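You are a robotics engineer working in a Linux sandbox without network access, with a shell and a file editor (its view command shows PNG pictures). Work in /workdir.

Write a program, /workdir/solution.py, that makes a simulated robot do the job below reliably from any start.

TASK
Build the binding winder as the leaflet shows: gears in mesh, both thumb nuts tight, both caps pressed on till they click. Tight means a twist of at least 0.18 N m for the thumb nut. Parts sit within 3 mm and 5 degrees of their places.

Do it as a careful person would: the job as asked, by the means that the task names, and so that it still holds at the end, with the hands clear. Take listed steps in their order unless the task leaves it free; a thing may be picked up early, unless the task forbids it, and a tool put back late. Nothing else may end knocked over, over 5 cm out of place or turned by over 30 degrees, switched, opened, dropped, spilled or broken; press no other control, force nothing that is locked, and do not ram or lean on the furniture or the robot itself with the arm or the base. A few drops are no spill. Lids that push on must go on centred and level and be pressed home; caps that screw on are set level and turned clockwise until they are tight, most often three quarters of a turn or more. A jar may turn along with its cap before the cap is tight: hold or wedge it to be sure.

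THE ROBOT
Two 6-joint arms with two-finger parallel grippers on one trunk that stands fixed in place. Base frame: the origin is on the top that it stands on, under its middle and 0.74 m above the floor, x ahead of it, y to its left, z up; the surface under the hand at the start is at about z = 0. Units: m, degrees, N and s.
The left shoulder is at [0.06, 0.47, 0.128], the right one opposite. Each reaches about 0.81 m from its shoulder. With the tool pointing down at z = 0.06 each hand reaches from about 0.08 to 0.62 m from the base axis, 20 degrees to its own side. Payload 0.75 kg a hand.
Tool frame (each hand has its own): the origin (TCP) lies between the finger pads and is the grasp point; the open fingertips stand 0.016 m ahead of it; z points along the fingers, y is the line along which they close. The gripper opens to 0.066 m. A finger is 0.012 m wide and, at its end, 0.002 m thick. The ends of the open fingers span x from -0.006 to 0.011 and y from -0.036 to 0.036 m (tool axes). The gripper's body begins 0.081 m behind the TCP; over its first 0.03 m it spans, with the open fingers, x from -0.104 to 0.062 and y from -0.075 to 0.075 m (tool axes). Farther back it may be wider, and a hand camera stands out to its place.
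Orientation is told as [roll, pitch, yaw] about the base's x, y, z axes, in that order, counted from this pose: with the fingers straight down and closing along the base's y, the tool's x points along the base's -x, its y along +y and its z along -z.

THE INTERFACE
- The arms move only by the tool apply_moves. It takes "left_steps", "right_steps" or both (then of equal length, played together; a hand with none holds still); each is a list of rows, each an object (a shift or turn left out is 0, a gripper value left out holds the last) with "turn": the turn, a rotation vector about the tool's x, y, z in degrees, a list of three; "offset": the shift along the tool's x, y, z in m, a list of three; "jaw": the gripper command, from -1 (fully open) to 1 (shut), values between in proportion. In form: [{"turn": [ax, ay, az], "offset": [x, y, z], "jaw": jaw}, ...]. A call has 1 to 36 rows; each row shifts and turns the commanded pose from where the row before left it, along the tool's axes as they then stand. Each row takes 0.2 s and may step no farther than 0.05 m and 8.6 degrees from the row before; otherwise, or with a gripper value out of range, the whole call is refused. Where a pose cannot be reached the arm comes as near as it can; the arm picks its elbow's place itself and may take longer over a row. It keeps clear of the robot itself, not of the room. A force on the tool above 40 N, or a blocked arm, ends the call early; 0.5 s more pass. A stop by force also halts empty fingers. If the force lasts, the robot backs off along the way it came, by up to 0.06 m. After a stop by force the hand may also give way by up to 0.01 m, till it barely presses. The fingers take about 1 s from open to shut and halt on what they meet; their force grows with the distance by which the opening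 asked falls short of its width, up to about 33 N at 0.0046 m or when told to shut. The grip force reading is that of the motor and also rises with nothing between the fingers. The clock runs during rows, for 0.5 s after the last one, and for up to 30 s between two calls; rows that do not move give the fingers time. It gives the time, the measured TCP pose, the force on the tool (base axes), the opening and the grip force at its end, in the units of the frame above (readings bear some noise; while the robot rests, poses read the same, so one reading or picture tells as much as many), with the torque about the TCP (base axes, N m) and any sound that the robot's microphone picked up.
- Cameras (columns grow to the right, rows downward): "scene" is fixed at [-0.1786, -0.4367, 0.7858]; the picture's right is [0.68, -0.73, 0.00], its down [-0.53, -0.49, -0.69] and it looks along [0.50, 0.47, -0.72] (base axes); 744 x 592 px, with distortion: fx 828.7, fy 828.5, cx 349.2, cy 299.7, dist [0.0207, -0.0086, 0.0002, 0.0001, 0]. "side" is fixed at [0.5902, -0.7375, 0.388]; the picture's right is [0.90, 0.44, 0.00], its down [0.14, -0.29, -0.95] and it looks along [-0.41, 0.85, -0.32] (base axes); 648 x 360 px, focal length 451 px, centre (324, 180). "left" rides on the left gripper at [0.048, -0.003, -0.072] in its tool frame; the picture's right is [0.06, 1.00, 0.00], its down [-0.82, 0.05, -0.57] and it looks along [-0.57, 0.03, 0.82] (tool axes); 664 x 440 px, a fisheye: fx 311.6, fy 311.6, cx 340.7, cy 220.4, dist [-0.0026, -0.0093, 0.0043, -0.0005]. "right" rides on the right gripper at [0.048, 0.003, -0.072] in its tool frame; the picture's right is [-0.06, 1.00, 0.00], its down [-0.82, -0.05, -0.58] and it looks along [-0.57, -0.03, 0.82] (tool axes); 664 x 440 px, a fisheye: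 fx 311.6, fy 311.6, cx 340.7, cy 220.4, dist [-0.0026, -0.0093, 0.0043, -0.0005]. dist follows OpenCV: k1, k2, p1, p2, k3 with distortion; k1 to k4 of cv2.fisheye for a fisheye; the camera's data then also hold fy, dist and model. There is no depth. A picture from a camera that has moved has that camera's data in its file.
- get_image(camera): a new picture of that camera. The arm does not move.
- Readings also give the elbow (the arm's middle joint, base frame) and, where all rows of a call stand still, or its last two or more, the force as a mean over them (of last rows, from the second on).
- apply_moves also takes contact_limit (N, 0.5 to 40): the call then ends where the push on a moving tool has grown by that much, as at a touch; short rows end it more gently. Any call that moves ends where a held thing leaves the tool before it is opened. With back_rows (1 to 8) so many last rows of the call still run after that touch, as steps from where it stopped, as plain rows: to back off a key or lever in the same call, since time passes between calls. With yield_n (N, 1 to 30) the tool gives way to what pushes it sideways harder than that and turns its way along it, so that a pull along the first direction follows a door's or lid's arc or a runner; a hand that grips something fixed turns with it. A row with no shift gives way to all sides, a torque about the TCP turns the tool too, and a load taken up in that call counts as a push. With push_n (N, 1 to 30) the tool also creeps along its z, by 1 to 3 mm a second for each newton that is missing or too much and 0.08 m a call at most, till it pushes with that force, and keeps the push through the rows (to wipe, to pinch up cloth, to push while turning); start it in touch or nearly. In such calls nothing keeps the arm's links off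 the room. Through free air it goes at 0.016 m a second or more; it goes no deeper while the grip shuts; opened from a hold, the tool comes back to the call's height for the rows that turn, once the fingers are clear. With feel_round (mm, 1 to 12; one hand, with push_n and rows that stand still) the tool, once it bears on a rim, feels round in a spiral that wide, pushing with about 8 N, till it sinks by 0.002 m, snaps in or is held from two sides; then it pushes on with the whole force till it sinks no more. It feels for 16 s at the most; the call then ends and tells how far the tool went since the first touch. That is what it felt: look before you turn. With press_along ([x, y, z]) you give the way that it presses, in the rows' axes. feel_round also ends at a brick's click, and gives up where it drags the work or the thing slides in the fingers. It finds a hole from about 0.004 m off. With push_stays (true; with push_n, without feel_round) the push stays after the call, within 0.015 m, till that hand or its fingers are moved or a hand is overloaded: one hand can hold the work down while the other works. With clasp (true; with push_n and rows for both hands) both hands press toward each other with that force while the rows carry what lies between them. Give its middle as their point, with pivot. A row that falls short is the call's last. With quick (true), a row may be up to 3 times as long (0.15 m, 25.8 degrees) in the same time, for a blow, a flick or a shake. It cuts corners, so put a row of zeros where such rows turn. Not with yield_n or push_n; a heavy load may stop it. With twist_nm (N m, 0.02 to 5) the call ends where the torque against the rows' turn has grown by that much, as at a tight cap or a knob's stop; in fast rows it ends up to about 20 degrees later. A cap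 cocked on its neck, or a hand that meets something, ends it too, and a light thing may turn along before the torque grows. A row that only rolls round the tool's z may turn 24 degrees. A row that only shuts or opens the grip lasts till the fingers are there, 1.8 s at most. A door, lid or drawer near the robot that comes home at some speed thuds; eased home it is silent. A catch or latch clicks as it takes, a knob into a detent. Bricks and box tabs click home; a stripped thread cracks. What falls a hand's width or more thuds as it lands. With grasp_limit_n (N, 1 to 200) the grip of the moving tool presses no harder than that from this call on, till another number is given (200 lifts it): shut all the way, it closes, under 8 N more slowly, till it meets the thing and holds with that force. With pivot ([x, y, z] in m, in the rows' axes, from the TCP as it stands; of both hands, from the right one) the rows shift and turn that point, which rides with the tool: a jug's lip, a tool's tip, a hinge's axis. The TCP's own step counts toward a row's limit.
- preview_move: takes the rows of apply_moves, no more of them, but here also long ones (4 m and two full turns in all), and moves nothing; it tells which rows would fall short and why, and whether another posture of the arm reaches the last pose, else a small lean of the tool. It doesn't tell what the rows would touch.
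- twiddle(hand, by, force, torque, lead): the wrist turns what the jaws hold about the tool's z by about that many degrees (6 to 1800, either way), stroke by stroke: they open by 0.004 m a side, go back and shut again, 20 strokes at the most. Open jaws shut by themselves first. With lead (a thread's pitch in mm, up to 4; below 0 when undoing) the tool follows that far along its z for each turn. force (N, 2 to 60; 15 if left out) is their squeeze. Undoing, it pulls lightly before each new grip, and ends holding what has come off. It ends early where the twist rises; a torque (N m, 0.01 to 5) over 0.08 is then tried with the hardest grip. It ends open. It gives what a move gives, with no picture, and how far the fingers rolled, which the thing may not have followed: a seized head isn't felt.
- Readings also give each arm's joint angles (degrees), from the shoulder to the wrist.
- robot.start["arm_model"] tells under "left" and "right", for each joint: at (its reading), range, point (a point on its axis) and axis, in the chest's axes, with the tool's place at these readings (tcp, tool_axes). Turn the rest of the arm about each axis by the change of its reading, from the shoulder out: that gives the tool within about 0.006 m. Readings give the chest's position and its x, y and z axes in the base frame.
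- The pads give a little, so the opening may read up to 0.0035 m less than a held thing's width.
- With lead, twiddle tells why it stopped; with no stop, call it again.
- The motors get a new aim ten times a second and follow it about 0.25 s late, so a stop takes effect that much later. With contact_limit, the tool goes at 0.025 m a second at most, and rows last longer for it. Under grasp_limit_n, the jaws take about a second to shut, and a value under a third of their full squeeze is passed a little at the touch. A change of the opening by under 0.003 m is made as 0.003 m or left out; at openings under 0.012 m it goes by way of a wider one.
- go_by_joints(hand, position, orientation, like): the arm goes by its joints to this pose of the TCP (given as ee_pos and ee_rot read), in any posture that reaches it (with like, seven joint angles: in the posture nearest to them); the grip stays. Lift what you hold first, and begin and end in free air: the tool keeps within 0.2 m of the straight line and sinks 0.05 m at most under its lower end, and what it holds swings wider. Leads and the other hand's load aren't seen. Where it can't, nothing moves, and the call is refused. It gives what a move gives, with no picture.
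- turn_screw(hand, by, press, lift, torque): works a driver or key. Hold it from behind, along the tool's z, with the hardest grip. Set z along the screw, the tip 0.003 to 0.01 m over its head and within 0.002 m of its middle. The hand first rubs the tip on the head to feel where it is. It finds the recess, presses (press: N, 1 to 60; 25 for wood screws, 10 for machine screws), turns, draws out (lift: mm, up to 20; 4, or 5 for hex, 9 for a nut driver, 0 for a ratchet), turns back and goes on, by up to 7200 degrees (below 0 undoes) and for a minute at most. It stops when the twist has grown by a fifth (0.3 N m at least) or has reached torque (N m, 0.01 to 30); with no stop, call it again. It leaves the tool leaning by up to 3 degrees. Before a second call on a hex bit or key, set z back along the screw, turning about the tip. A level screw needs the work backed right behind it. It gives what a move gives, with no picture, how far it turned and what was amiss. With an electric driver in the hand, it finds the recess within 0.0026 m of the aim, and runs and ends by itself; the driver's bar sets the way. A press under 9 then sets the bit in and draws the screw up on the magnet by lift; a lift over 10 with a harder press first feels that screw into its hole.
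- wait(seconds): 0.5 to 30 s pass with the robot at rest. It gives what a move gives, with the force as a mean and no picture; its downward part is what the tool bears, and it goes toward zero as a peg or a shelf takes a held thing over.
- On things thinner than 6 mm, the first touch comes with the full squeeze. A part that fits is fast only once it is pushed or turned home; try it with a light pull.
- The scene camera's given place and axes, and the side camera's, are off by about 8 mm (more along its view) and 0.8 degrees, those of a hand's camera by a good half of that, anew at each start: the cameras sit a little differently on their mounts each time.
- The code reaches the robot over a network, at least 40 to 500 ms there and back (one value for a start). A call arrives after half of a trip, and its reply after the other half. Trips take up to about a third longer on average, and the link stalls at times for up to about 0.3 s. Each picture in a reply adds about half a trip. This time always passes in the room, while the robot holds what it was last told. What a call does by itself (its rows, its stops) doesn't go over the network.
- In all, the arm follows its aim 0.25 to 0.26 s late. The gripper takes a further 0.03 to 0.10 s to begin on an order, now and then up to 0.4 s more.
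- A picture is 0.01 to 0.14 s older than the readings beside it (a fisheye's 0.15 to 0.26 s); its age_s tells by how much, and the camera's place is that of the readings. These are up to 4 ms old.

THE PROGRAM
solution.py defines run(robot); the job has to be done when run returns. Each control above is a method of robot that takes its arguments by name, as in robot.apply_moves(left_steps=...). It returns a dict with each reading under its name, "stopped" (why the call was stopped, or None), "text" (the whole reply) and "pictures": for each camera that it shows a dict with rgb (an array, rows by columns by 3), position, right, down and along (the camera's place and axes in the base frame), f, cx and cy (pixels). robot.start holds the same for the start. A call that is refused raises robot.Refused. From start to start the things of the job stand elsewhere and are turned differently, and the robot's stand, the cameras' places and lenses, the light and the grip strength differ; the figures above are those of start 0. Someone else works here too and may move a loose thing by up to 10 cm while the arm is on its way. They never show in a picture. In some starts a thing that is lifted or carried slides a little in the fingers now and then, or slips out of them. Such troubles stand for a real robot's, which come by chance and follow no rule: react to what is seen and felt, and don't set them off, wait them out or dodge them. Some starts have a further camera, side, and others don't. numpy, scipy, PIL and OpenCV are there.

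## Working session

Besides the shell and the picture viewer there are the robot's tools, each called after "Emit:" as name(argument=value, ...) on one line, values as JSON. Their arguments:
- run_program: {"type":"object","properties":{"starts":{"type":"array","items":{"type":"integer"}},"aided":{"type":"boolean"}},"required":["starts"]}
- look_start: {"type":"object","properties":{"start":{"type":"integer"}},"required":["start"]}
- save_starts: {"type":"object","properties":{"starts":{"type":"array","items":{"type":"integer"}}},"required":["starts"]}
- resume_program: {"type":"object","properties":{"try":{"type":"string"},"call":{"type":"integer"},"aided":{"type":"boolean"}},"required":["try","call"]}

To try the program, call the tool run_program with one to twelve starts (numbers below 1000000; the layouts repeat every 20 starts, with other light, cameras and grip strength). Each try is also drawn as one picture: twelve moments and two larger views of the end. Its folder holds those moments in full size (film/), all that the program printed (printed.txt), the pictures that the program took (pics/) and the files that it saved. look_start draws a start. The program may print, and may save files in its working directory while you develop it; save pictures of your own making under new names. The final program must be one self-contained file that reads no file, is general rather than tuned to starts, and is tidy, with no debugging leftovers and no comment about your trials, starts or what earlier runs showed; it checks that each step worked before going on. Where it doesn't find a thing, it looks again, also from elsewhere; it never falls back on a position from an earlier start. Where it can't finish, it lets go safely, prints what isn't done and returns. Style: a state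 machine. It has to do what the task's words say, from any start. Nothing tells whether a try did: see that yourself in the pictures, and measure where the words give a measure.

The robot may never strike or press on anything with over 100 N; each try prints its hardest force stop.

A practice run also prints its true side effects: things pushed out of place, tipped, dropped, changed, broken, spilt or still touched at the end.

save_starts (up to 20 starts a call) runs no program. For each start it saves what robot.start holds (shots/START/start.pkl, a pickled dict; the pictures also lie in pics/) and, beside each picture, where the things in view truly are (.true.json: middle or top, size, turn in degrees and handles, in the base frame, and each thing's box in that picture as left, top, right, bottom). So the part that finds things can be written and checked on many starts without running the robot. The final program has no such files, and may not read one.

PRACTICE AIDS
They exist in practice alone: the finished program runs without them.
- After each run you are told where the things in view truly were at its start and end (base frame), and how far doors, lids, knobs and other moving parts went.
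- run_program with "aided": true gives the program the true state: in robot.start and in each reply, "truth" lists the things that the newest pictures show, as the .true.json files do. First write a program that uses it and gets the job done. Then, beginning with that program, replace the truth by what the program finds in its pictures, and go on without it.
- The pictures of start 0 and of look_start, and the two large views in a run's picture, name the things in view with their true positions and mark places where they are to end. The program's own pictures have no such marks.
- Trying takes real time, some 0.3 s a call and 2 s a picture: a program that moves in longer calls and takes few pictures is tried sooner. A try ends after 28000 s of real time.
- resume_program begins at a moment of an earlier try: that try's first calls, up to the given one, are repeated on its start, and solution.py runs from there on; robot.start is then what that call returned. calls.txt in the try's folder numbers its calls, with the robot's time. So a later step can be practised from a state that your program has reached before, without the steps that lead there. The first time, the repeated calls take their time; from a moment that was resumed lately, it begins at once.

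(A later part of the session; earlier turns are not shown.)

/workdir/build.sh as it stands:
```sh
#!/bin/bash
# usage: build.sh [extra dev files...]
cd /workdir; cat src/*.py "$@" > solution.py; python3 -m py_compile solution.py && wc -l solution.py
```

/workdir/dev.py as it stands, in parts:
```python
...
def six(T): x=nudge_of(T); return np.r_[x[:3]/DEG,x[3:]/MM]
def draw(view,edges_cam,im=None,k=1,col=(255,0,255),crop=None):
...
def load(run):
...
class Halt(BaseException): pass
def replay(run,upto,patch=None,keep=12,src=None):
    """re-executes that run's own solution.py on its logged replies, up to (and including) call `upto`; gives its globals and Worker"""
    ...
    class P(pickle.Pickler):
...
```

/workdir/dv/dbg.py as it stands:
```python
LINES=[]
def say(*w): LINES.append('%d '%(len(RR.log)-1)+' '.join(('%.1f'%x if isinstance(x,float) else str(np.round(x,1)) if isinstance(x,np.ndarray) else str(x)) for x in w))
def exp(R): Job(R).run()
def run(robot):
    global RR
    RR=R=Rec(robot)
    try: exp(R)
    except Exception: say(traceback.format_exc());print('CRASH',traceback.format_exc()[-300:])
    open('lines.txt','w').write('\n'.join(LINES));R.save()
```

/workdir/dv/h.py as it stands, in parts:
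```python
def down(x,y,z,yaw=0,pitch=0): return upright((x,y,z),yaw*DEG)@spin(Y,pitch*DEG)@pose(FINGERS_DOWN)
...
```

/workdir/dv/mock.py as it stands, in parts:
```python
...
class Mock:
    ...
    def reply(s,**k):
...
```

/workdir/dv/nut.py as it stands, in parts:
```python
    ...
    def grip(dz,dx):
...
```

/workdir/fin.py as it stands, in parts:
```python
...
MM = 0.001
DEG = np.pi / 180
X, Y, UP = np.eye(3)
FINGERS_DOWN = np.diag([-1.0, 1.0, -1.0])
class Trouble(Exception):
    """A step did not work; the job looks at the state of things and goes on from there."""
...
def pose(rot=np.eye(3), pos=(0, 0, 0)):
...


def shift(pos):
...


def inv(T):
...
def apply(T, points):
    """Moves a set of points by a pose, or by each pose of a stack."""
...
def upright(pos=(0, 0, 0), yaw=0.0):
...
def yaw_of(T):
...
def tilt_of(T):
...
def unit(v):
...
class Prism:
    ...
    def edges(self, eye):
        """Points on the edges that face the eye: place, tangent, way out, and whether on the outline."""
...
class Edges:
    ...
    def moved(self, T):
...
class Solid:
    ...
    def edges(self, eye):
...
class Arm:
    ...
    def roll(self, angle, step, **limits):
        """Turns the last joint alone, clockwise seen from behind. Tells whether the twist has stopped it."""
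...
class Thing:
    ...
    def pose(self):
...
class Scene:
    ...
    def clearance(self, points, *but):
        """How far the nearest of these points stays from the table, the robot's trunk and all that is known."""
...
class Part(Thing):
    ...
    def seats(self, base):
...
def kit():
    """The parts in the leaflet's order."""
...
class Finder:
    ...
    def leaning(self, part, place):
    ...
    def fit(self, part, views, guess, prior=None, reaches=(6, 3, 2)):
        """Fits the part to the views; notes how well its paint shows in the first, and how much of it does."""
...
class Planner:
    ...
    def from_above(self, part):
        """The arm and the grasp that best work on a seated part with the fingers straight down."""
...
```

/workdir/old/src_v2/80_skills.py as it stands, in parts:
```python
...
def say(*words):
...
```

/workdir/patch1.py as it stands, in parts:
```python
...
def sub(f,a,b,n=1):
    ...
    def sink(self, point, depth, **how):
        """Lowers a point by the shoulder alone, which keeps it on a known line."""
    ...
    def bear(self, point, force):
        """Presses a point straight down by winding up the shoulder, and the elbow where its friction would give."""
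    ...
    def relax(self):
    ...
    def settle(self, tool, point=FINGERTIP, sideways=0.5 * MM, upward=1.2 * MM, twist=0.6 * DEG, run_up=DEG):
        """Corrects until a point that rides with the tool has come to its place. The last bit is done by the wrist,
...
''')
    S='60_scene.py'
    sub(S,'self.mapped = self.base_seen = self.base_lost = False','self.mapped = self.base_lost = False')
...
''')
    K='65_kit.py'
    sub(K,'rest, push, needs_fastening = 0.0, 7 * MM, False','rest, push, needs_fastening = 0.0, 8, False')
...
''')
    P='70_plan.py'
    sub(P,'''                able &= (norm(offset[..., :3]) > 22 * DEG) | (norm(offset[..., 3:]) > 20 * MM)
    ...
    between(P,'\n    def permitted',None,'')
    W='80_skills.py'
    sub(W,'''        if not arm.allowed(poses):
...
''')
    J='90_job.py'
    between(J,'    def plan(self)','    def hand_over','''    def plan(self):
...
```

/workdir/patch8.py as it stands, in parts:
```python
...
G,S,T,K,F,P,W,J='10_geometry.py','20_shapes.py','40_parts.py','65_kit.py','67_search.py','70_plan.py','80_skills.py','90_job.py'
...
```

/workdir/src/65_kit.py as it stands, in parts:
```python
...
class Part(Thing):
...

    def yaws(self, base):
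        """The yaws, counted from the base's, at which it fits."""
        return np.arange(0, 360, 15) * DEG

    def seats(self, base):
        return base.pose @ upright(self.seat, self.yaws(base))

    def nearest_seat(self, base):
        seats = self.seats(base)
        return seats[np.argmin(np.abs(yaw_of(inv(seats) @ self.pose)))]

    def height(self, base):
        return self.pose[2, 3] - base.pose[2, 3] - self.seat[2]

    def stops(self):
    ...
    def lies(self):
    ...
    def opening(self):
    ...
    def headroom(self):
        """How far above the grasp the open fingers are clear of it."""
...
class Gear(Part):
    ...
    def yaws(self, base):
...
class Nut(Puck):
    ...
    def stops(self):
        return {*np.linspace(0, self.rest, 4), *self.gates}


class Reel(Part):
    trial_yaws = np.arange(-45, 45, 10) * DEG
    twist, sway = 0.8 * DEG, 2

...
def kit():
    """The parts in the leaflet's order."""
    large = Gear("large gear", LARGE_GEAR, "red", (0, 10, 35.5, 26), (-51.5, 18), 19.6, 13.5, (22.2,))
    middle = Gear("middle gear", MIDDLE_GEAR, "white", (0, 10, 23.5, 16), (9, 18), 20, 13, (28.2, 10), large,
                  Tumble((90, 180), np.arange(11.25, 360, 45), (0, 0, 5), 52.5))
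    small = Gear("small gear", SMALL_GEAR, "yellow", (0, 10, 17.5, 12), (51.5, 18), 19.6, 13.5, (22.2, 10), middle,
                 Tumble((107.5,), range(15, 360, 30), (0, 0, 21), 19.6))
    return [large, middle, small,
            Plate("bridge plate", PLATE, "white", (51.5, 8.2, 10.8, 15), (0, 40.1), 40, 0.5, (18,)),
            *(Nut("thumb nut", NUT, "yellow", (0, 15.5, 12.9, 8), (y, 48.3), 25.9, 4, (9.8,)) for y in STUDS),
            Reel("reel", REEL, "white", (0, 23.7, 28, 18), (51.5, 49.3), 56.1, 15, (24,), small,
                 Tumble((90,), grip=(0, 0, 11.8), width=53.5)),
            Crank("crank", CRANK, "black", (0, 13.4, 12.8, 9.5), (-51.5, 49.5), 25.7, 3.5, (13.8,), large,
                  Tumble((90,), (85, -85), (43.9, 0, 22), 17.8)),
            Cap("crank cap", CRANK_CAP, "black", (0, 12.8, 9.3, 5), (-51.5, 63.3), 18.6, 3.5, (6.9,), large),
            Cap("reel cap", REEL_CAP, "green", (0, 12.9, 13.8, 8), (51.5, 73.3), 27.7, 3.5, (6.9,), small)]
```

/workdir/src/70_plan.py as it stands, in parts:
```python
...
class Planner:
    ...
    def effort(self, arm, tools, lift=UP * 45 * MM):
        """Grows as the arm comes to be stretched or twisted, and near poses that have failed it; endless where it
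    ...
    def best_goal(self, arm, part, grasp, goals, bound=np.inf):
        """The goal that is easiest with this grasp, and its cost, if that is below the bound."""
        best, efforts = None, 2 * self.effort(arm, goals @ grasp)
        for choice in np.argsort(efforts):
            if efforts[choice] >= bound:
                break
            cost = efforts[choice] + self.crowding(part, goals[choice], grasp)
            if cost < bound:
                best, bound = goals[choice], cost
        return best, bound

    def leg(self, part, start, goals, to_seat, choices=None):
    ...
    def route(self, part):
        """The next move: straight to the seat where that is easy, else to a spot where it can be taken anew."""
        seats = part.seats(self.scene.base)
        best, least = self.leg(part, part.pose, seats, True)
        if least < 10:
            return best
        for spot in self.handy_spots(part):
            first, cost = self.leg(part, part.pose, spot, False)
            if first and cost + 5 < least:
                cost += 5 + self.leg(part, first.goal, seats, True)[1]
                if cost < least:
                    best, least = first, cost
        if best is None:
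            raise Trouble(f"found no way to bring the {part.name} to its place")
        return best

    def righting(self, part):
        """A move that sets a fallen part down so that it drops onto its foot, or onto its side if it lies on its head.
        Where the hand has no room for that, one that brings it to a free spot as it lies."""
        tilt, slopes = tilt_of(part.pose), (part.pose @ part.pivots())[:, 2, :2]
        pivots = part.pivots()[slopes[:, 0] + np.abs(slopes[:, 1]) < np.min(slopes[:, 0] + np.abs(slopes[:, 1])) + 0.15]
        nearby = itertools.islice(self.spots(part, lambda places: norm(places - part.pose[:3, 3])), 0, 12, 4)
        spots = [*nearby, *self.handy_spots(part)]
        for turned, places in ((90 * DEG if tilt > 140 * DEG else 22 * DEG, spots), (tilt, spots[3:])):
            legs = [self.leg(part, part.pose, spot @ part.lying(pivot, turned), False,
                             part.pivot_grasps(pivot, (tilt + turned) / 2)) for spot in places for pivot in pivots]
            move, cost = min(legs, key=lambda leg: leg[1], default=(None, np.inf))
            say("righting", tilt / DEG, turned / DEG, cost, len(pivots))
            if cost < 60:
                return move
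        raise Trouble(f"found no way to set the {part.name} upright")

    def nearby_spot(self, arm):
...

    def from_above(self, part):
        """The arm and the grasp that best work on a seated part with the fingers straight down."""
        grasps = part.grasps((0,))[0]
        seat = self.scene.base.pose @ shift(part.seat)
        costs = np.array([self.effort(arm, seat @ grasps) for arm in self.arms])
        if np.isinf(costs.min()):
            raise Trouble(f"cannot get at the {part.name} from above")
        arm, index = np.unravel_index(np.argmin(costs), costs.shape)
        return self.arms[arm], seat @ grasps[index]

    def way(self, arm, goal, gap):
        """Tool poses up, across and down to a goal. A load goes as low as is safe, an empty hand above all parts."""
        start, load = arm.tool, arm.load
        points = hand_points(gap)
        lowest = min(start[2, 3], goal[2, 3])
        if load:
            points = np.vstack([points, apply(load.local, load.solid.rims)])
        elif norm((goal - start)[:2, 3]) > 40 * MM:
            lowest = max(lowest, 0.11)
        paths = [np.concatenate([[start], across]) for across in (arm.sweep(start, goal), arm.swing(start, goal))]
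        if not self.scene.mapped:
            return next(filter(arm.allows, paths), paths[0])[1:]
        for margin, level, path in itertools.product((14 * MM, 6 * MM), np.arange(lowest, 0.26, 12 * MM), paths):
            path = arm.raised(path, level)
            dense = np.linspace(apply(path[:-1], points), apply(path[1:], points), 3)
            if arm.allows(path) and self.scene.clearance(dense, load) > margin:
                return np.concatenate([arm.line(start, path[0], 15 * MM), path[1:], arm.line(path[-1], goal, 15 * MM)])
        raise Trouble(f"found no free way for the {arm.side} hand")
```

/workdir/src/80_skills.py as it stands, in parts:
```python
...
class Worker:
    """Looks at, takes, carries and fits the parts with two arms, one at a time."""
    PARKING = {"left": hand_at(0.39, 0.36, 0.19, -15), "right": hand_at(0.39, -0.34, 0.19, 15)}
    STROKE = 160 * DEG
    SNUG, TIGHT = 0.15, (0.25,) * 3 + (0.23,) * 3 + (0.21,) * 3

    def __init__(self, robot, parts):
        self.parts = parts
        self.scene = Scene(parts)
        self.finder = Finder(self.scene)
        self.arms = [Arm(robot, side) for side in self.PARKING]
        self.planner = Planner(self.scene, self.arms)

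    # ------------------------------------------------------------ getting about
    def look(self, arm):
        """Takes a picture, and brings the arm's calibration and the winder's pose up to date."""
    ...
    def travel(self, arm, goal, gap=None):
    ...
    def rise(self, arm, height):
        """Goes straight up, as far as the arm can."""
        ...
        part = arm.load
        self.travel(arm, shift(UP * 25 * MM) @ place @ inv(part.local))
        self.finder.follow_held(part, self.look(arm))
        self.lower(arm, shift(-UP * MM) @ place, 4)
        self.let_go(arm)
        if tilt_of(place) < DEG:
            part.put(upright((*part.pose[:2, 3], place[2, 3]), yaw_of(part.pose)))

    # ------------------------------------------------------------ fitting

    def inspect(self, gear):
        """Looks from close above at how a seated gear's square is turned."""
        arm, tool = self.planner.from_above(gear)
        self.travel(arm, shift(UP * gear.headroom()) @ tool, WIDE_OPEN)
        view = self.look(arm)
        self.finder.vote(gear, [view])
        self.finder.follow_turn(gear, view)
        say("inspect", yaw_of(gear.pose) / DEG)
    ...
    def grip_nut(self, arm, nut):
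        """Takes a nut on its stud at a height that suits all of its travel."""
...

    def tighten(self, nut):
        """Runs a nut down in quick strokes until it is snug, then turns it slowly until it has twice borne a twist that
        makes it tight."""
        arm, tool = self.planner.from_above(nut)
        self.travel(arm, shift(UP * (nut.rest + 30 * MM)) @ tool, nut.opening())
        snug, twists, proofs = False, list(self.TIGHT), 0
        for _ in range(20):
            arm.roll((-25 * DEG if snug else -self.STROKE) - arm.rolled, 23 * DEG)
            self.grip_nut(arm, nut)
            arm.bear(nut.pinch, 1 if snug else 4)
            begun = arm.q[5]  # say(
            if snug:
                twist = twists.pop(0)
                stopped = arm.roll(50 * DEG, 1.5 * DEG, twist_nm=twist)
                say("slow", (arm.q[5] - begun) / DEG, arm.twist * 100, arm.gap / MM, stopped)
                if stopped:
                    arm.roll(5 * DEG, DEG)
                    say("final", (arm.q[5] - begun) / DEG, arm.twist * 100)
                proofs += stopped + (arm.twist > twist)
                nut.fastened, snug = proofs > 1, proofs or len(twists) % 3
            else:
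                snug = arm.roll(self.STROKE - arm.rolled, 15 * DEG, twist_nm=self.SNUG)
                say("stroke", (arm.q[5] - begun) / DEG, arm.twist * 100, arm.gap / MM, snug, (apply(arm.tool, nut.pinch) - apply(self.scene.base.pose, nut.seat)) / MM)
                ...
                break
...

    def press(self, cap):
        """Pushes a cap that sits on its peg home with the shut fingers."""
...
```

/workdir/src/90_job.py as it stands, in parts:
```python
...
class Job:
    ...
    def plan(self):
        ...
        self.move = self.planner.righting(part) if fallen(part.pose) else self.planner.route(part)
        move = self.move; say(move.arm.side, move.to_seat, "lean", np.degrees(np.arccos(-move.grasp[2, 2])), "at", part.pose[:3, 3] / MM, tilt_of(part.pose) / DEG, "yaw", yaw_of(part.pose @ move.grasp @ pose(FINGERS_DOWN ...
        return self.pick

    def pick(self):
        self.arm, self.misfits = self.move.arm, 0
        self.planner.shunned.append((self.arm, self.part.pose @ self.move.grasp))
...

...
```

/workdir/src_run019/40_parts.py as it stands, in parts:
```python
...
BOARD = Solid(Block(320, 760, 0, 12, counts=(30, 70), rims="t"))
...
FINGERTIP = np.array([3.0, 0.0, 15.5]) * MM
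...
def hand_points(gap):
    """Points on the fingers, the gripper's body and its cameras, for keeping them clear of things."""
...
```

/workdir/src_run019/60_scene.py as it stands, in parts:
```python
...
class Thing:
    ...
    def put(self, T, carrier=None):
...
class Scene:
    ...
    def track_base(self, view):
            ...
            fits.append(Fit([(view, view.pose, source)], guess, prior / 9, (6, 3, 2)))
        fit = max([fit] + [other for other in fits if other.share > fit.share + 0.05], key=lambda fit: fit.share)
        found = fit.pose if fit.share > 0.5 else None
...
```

```bash
cd /workdir && cp -r src src_run020 && cat > t.py <<'EOF'
from patch1 import sub,between
sub('80_skills.py','''    SNUG, TIGHT = 0.15, (0.25,) * 3 + (0.23,) * 3 + (0.21,) * 3
''','''    SNUG, TIGHT = 0.1, (0.25, 0.25, 0.23, 0.21, 0.21) + (0.19,) * 7
''')
s=open('src/80_skills.py').read()
a=s.index("    def tighten(self, nut):");b=s.index("    def press(self, cap):")
s=s[:a]+'''    def run_down(self, arm, nut):
        """Gives the nut one long, quick stroke; tells whether it has come to be snug."""
        arm.roll(-self.STROKE - arm.rolled, 23 * DEG)
        self.grip_nut(arm, nut)
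        arm.bear(nut.pinch, 4)
        begun = arm.rolled
        snug = arm.roll(self.STROKE - begun, 15 * DEG, twist_nm=self.SNUG)
        say("stroke", (arm.rolled - begun) / DEG, arm.twist * 100, arm.gap / MM, snug, (apply(arm.tool, nut.pinch) - apply(self.scene.base.pose, nut.seat)) / MM)
        nut.screw(arm.rolled - begun, self.scene.base)
        return snug

    def prove(self, arm, nut, twist, start):
        """Turns the nut slowly from this roll of the wrist on; counts the signs that it has borne this twist."""
        arm.roll(start - arm.rolled, 23 * DEG)
        self.grip_nut(arm, nut)
        arm.bear(nut.pinch, 1)
        stopped = arm.roll(36 * DEG, 1.5 * DEG, twist_nm=twist)
        say("slow", (arm.rolled - start) / DEG, arm.twist * 100, arm.gap / MM, stopped)
        if stopped:
            arm.roll(5 * DEG, DEG)
            say("final", (arm.rolled - start) / DEG, arm.twist * 100)
        return stopped + (arm.twist > twist)

    def tighten(self, nut):
        """Runs a nut down until it is snug, then turns it slowly until it has twice borne a twist that makes it tight.
        Fingers that slip on its knurl try again elsewhere on it, and for less."""
        arm, tool = self.planner.from_above(nut)
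        self.travel(arm, shift(UP * (nut.rest + 30 * MM)) @ tool, nut.opening())
        snug, twists, proofs = False, list(self.TIGHT), 0
        for stroke in range(24):
            if snug:
                proofs += self.prove(arm, nut, twists.pop(0), -(stroke % 3) * 12 * DEG)
                nut.fastened, snug = proofs > 1, proofs or len(twists) % 2
            else:
                snug = self.run_down(arm, nut)
            arm.relax()
            arm.grip(nut.opening())
            if nut.fastened or not twists:
                break
        self.rise(arm, nut.headroom())
        return arm

'''+s[b:]
open('src/80_skills.py','w').write(s)
sub('65_kit.py','''        return {*np.linspace(0, self.rest, 4), *self.gates}
''','''        return {*np.linspace(0, self.rest, 4), *self.gates}

    def screw(self, angle, base):
        """Notes how far down the thread this turn has taken it."""
        self.put(shift(-UP * np.clip(self.height(base), 0, abs(angle) / (2 * np.pi) * MM)) @ self.pose, base)
''')
sub('60_scene.py','''other.share > fit.share + 0.05]''','''other.share > fit.share + (0.05 if other.share > 0.7 else 0.1)]''')
EOF
python3 t.py; grep -n "other.share" src/60_scene.py; ./ln.sh 020_start70 200 | awk '/pick bridge plate/{f=1} f{print}' | grep -v settle | head -90
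```

```text
214:        fit = max([fit] + [other for other in fits if other.share > fit.share + (0.05 if other.share > 0.7 else 0.1)], key=lambda fit: fit.share)
108 == pick bridge plate 211.1
110 base 0.89 311 [0 0.4 -0.4]
110 follow 0.93 1.0 138 [0 0 0 0.1 -0.1 -0.4]
112 follow 0.90 1.0 135 [-0.1 0 -0.1 -0.1 -0.2 -0.2]
113 grip 39.8
115 held 0.88 0.83 p1.0 [0 -0.2 0] [0.2 0.7 -0.1]
115 vote bridge plate [5.3 0]
115 == mount bridge plate 223.5
116 TROUBLE the left hand was stopped: stopped in row 10 (left hand): the held thing left the tool; the commanded pose is now the measured one
116 == recover bridge plate 227.3
119 == search bridge plate 230.6
119 no view found no free way for the left hand
121 candidate standing [447.2 104.4 23.9] 0.1 0.78 0.74 0
121 candidate standing [447.2 104.3 23.9] 0.6 0.77 0.74 0
121 candidate standing [447.4 104.1 24.4] 12.1 0.63 0.74 0
121 best bridge plate 0.74
121 vote bridge plate [10.8 0]
123 candidate standing [447.2 104.4 24.1] 0.1 0.72 0.69 1
123 candidate standing [447.9 104 23.6] 11.2 0.68 0.61 1
123 candidate standing [447.3 104 25.2] 12.9 0.67 0.62 1
123 candidate standing [447.2 104.4 24] 0.1 0.79 0.76 1
123 candidate standing [447.9 104.1 23.5] 11.0 0.71 0.76 1
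123 candidate standing [447.3 104.1 25.1] 12.8 0.68 0.76 1
123 best bridge plate 0.76
123 vote bridge plate [13.6 0]
123 == resume bridge plate 250.6
123 == prepare bridge plate 250.6
123 == plan bridge plate 250.6
123 left True lean 0.0 at [447.2 104.3 24] 0.0 yaw -87.5 -89.6
123 == pick bridge plate 250.6
125 base 0.95 310 [0 -0.5 -0.3]
125 follow 0.93 1.0 140 [0 0 -0.1 0.4 -0.1 -0.3]
127 follow 0.91 1.0 135 [-0.1 0 0 -0.2 -0.3 -0.2]
129 grip 39.8
131 held 0.86 0.81 p1.0 [-0.4 -0.1 -0.2] [-0.1 -1 -0.1]
131 vote bridge plate [4.8 0]
131 == mount bridge plate 271.3
132 TROUBLE the left hand was stopped: stopped in row 17 (left hand): the held thing left the tool; the commanded pose is now the measured one
132 == recover bridge plate 276.7
135 == search bridge plate 280.0
137 candidate standing [369.4 104.5 24] 0.0 0.64 0.57 0
137 candidate standing [377.4 104.1 12] 0.0 0.63 0.58 0
137 candidate standing [377.4 104.1 12] 0.0 0.65 0.60 0
137 candidate leaning [377.7 102.5 10] 6.5 0.73 0.65 0
137 candidate leaning [376.8 102.6 12.2] 5.0 0.70 0.66 0
137 candidate leaning [376.4 102.8 14.9] 0.0 0.61 0.55 0
137 candidate leaning [372.6 103.6 20.3] 11.3 0.71 0.62 0
137 candidate leaning [375.7 100.9 13.8] 14.2 0.62 0.55 0
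137 best bridge plate 0.66
137 vote bridge plate [0 2.7]
139 candidate standing [361.6 103 38.4] 12.4 0.70 0.57 1
139 candidate standing [376.1 104.6 12] 0.0 0.63 0.62 1
139 candidate standing [361.5 103 38.6] 12.5 0.73 0.57 1
139 candidate standing [376.1 104.6 12] 0.0 0.64 0.62 1
139 candidate standing [502.1 188.6 15.9] 40.4 0.97 0.93 1
139 candidate standing [508.3 189.4 11.5] 16.8 0.57 0.51 1
139 candidate standing [509 185.4 11.3] 11.1 0.55 0.54 1
139 best bridge plate 0.93 0.67 0.62 0.62 0.57 0.57
139 vote bridge plate [14 15.5]
139 == resume bridge plate 319.7
139 == prepare bridge plate 319.7
139 == plan bridge plate 319.7
139 TROUBLE found no way to bring the bridge plate to its place
139 == recover bridge plate 319.7
141 == search bridge plate 342.2
141 no view found no free way for the left hand
143 best bridge plate None
145 candidate standing [371.9 105.6 24] 0.1 0.63 0.59 0
145 candidate standing [371.5 24.1 61.3] 22.0 0.55 0.48 0
145 candidate standing [371.9 105.8 24] 0.1 0.68 0.65 0
145 candidate standing [371.2 108.9 30] 10.8 0.60 0.93 0
145 candidate standing [370.3 104.2 12.1] 0.1 0.56 0.56 0
145 candidate standing [374.9 2 23.9] 0.1 0.65 0.60 0
145 candidate standing [373.5 4.3 35.2] 11.0 0.55 0.50 0
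145 candidate standing [371.9 105.8 24] 0.1 0.66 0.65 0
145 candidate standing [370.3 104.2 12.1] 0.1 0.56 0.55 0
145 candidate standing [371.3 108.9 30] 9.6 0.57 0.93 0
145 best bridge plate 0.93 0.60 0.50 0.48
145 vote bridge plate [12.1 0]
147 candidate standing [506.1 182 12.3] 36.8 0.60 0.37 2
147 candidate standing [503.4 213.8 13.7] 35.9 0.56 0.40 2
147 best bridge plate 0.93 0.40 0.37
147 vote bridge plate [12.1 0]
149 candidate standing [369.1 104.1 23.9] 0.0 0.69 0.46 1
149 candidate standing [377.5 106 12] 0.0 0.58 0.38 1
149 candidate standing [362.6 107.2 36.6] 17.1 0.57 0.35 1
149 candidate standing [369.2 104.1 23.9] 0.0 0.69 0.46 1
149 candidate standing [377.5 106 12] 0.0 0.58 0.38 1
149 candidate standing [369.2 104 23.9] 0.0 0.80 0.51 1
149 candidate standing [377.5 105.9 12] 0.0 0.69 0.43 1
```

```bash
cd /workdir && cat > t.py <<'EOF'
from dev import *
G,J,views,D=replay('020_start70',146,keep=8)
print(list(views))
S=J.scene;ims=[];P=J.parts[3]
T1=None
for i in (137,139,145):
    v=views[i];im=None
    e=P.edges(v.pose[:3,3]);im=draw(v,e.moved(inv(v.pose)),im,1)
    ims.append(im)
print(six(P.pose))
cv2.imwrite('o.png',np.hstack(ims))
EOF
python3 t.py; grep -o "bridge plate middle[^;]*" runs/020_start70/*.txt | head; ls runs/020_start70
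```

```text
mount: the left hand was stopped: stopped in row 10 (left hand): the held thing left the tool; the commanded pose is now the measured one
mount: the left hand was stopped: stopped in row 17 (left hand): the held thing left the tool; the commanded pose is now the measured one
plan: found no way to bring the bridge plate to its place
[123, 125, 127, 131, 137, 139, 143, 145]
[ -3.52   5.28   1.85 370.81 104.17  20.75]
calls.txt
film
film.png
lines.txt
log.pkl
pics
printed.txt
solution.py
```

View /workdir/o.png

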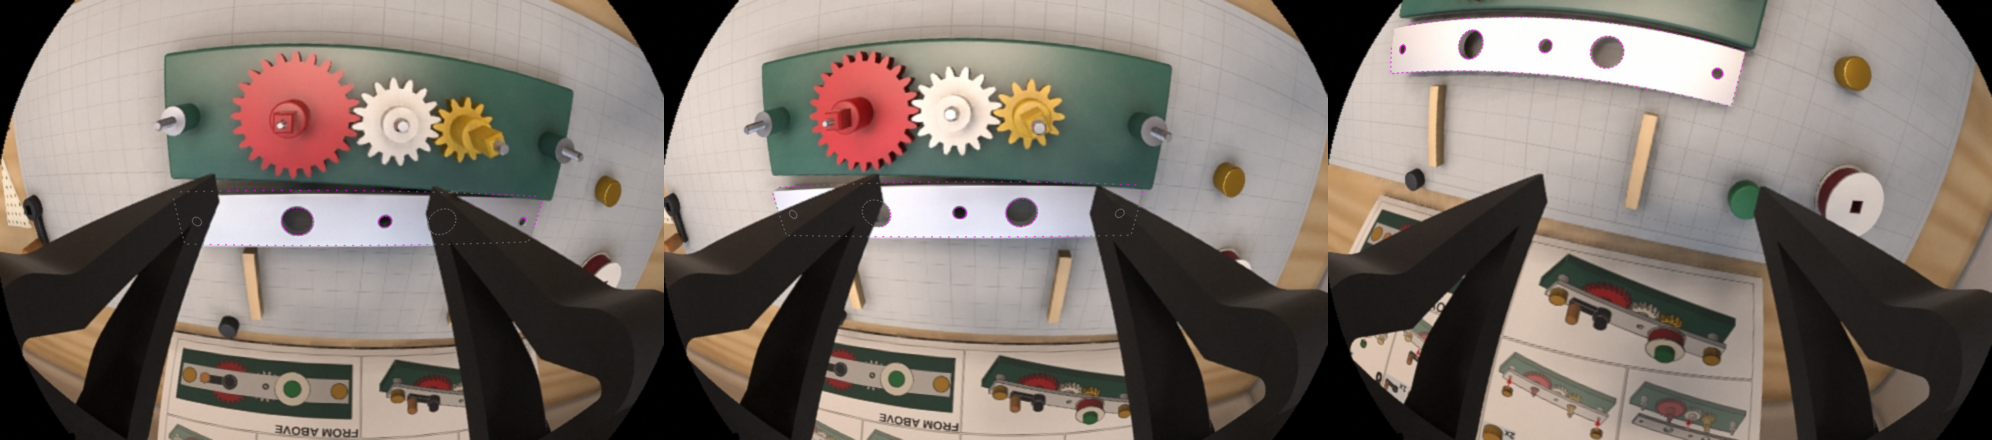

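```bash
cd /workdir && cat > t.py <<'EOF'
from patch1 import sub,between
sub('65_kit.py','''    def yaws(self, base):
        return np.zeros(1)
''','''    def yaws(self, base):
        return np.zeros(1)

    def grasps(self, leans):
        """With the fingertips below its foot, so that it can slide without falling. Those above it count as leaning."""
        grasps, leans = super().grasps(leans)
        return np.concatenate([grasps, shift(UP * 7 * MM) @ grasps]), np.r_[leans, np.hypot(leans, 30 * DEG)]

    def hooks(self):
        """Poses of the tool with its fingertips in one of the two large holes."""
        holes = apply(self.pose, np.outer((1, -1), Y * self.mark) + UP * 3 * MM)
        turns = yaw_of(self.pose) + np.arange(4) * np.pi / 2
        return np.concatenate([upright(hole, turns) for hole in holes]) @ pose(FINGERS_DOWN) @ shift(-FINGERTIP)
''')
sub('65_kit.py','(0, 40.1), 40, 0.5, (18,))','(0, 40.1), 40, -5, (18,))')
sub('70_plan.py','''        """The next move: straight to the seat where that is easy, else to a spot where it can be taken anew."""''',
'''        """The next move, if any: straight to the seat where that is easy, else to a spot where it can be taken anew."""''')
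sub('70_plan.py','''        if best is None:
            raise Trouble(f"found no way to bring the {part.name} to its place")
        return best
''','''        return best
''')
sub('70_plan.py','''                return move
        raise Trouble(f"found no way to set the {part.name} upright")
''','''                return move
        return None
''')
s=open('src/70_plan.py').read()
a=s.index("    def from_above(self, part):");b=s.index("    def way(self")
s=s[:a]+'''    def easiest(self, tools, part):
        """The arm, and the one of these poses at a part, that suit each other best."""
        costs = np.array([self.effort(arm, tools) for arm in self.arms])
        if not np.isfinite(costs).any():
            raise Trouble(f"cannot get at the {part.name} from above")
        arm, index = np.unravel_index(np.argmin(costs), costs.shape)
        return self.arms[arm], tools[index]

    def from_above(self, part):
        """The arm and the grasp that best work on a seated part with the fingers straight down."""
        return self.easiest(self.scene.base.pose @ shift(part.seat) @ part.grasps((0,))[0], part)

    def hook(self, plate):
        tools = plate.hooks()
        return self.easiest(tools[[self.scene.clearance(apply(tool, hand_points(0)), plate) > 0 for tool in tools]], plate)

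'''+s[b:]
open('src/70_plan.py','w').write(s)
sub('80_skills.py','''    # ------------------------------------------------------------ fitting
''','''    def drag(self, plate):
        """Hooks the shut fingers into the plate, and pulls it lengthwise and to a lane beside the base."""
        arm, tool = self.planner.hook(plate)
        base, hole = self.scene.base.pose, apply(tool, FINGERTIP)
        aside = apply(inv(base), hole)[0]
        pull = base[:3, 0] * np.clip(np.sign(aside) * self.LANE - aside, -40 * MM, 40 * MM)
        pull += unit(hole - plate.pose[:3, 3]) * 20 * MM
        pull[2] = BOARD.height + 4 * MM - hole[2]
        self.travel(arm, shift(UP * plate.headroom()) @ tool, 0)
        arm.settle(shift(UP * 10 * MM) @ tool, sideways=1.3 * MM, twist=5 * DEG)
        arm.sink(FINGERTIP, 10 * MM, free=False)
        say("drag", hole / MM, pull / MM, apply(arm.tool, FINGERTIP) / MM)
        arm.move(shift(pull) @ tool, pace=3 * MM, free=False)
        say("dragged", apply(arm.tool, FINGERTIP) / MM, np.array(arm.reply[arm.side + "_wrist_force"]))
        self.rise(arm, plate.headroom())
        return arm

    # ------------------------------------------------------------ fitting
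''')
sub('80_skills.py','''    STROKE = 160 * DEG
''','''    STROKE, LANE = 160 * DEG, 85 * MM
''')
sub('90_job.py','''        move = self.move; say(''','''        if self.move is None:
            return self.make_way
        move = self.move; say(''')
sub('90_job.py','''    def pick(self):
''','''    def make_way(self):
        """The fingers cannot get round the part where it lies. The plate can be dragged; others get another look."""
        if not isinstance(self.part, Plate):
            raise Trouble(f"found no way to take the {self.part.name}")
        self.arm = self.worker.drag(self.part)
        return self.search

    def pick(self):
''')
EOF
python3 t.py; cat dv/drop.py; sed -n 1,200p src/40_parts.py | grep -n -A22 "^FINGERTIP\|def hand_points" | head -70
```

```text
class Test(Job):
    def __init__(s,robot):
        super().__init__(robot);s.rng=np.random.default_rng(int(abs(robot.start['left_ee_pos'][0])*1e5))
        s.todrop=[p for k,p in enumerate(s.parts) if s.rng.random()<(.45 if k<4 else .7)]
    def mount(s):
        p=s.part
        if p not in s.todrop:return super().mount()
        s.todrop.remove(p);arm=s.arm=p.carrier;W=s.worker
        seat=s.planner.best_goal(arm,p,inv(p.local),p.seats(s.scene.base))[0]
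        W.make_room(arm);path=s.planner.way(arm,shift(UP*(p.gates[0]+18*MM))@seat@inv(p.local),arm.gap)
        k=int(s.rng.uniform(.35,.95)*len(path));rows=arm.rows;at=path[k]@p.local
        def opened(aims):
            r=rows(aims);r[max(len(r)-4,0)]['jaw']=arm.jaw(arm.gap+6*MM);return r
        arm.rows=opened
        try:arm.go(path[:k+2])
        finally:del arm.rows;arm.shut=False
        say('DROP',p.name,at[:3,3]/MM,'seat',seat[:3,3]/MM)
        raise Trouble('test drop')
    def resume(s):
        p=s.part;T=[t for t in s.robot.last_truth if t['name']=={'reel':'binding reel'}.get(p.name,p.name)]
        say('FOUND',p.name,p.pose[:3,3]/MM,tilt_of(p.pose)/DEG,'truth',[(np.round(np.array(t['centre'])*1000).tolist(),t['tilt']) for t in T])
        return super().resume()
    def fasten(s):
        if not isinstance(s.part,Nut):return super().fasten()
        s.part.done=True;return s.choose
def exp(R): Test(R).run()
75:FINGERTIP = np.array([3.0, 0.0, 15.5]) * MM
76-WIDE_OPEN = 66 * MM
77-
78-
79-def both_fingers(points, gap):
80-    return [(points + Y * gap / 2) * (1, side, 1) for side in (-1, 1)]
81-
82-
83-def finger_edges(gap):
84-    groups = []
85-    for a, b, out, count in FINGER_EDGES:
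86-        lines = np.linspace(a, b, count) * MM
87-        for points, way in zip(both_fingers(lines, gap), both_fingers(np.tile(out, (count, 1)), 0)):
88-            groups.append(Edges(points, np.tile(unit(points[1] - points[0]), (count, 1)), unit(way), Edges.DARK))
89-    return Edges.join(groups)
90-
91-
92:def hand_points(gap):
93-    """Points on the fingers, the gripper's body and its cameras, for keeping them clear of things."""
94-    tip, root = np.array([[[-2, 0, 15.5], [9, 0, 15.5], [9, 3, 15.5], [-2, 3, 15.5]],
95-                          [[-24, 6, -45], [21, 6, -45], [21, 30, -45], [-24, 30, -45]]]) * MM
96-    finger = np.linspace(tip, root, 9).reshape(-1, 3)
97-    body = np.vstack([lattice(span(30, 30), span(75, 25), (-65, -100)), lattice((45, 62), span(15, 15), (-62, -90)),
98-                      lattice((-104, -70), span(28, 28), (-85, -140)), lattice(span(35, 35), span(35, 35), (-200,))])
99-    return np.vstack(both_fingers(finger, gap) + [body * MM])
100-
```

```bash
cd /workdir && cat > dv/dropplate.py <<'EOF'
class Test(Job):
    def __init__(s,robot):
        super().__init__(robot);s.rng=np.random.default_rng(int(abs(robot.start['left_ee_pos'][0])*1e5))
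        s.todrop=3;s.gears=s.rng.random()<0.34
    def choose(s):
        if s.parts[3].done: return s.finish
        if not s.gears and all(p.pose is not None for p in s.parts):
            for p in s.parts[:3]:p.done=True
        return super().choose()
    def mount(s):
        p=s.part
        if not isinstance(p,Plate) or not s.todrop:return super().mount()
        s.todrop-=1;arm=s.arm=p.carrier;W=s.worker;B=s.scene.base.pose
        x=s.rng.uniform(*((25,70) if s.gears else (50,85)))*MM
        goal=shift(X*x+UP*(p.gates[0]+s.rng.uniform(0,15)*MM))@p.seats(s.scene.base)[0]
        W.travel(arm,goal@inv(p.local))
        say('DROP',p.pose[:3,3]/MM)
        arm.grip(arm.gap+8*MM)
        raise Trouble('test drop')
    def resume(s):
        p=s.part;T=[t for t in s.robot.last_truth if t['name']==p.name];s.setbacks=min(s.setbacks,4)
        say('FOUND',p.name,p.pose[:3,3]/MM,tilt_of(p.pose)/DEG,yaw_of(p.pose)/DEG,'truth',[(np.round(np.array(t['centre'])*1000).tolist(),t['tilt'],t['yaw']) for t in T])
        return super().resume()
def exp(R): Test(R).run()
EOF
cp dv/mock.py t.py; python3 t.py "range(0,20,3)" | tail -8; cat > t2.py <<'EOF'
from dev import *
st=pickle.load(open('shots/0/start.pkl','rb'))
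class R: start=st
P=kit();W=Worker(R,P)
try: W.planner.easiest(np.zeros((0,4,4)),P[3])
except Trouble as e: print('ok',e)
EOF
python3 t2.py; ./build.sh dv/rec.py dv/dbg.py dv/dropplate.py
```

```text
The winder is built.
9 r15 l0 l15 l10 r0 l0 l0 r0 l0 l0 clock 783 calls 394 cpu 4
The winder is built.
12 l15 l15 l15 l10 r0 l0 l0 r0 r0 l0 clock 776 calls 394 cpu 4
The winder is built.
15 r0 l0 l15 l10 r15 l0 l0 r0 r0 l0 clock 780 calls 393 cpu 4
The winder is built.
18 l15 l15 l0 l10 r0 l0 l0 r0 r0 l0 clock 769 calls 390 cpu 4
ok cannot get at the bridge plate from above
2431 solution.py
```

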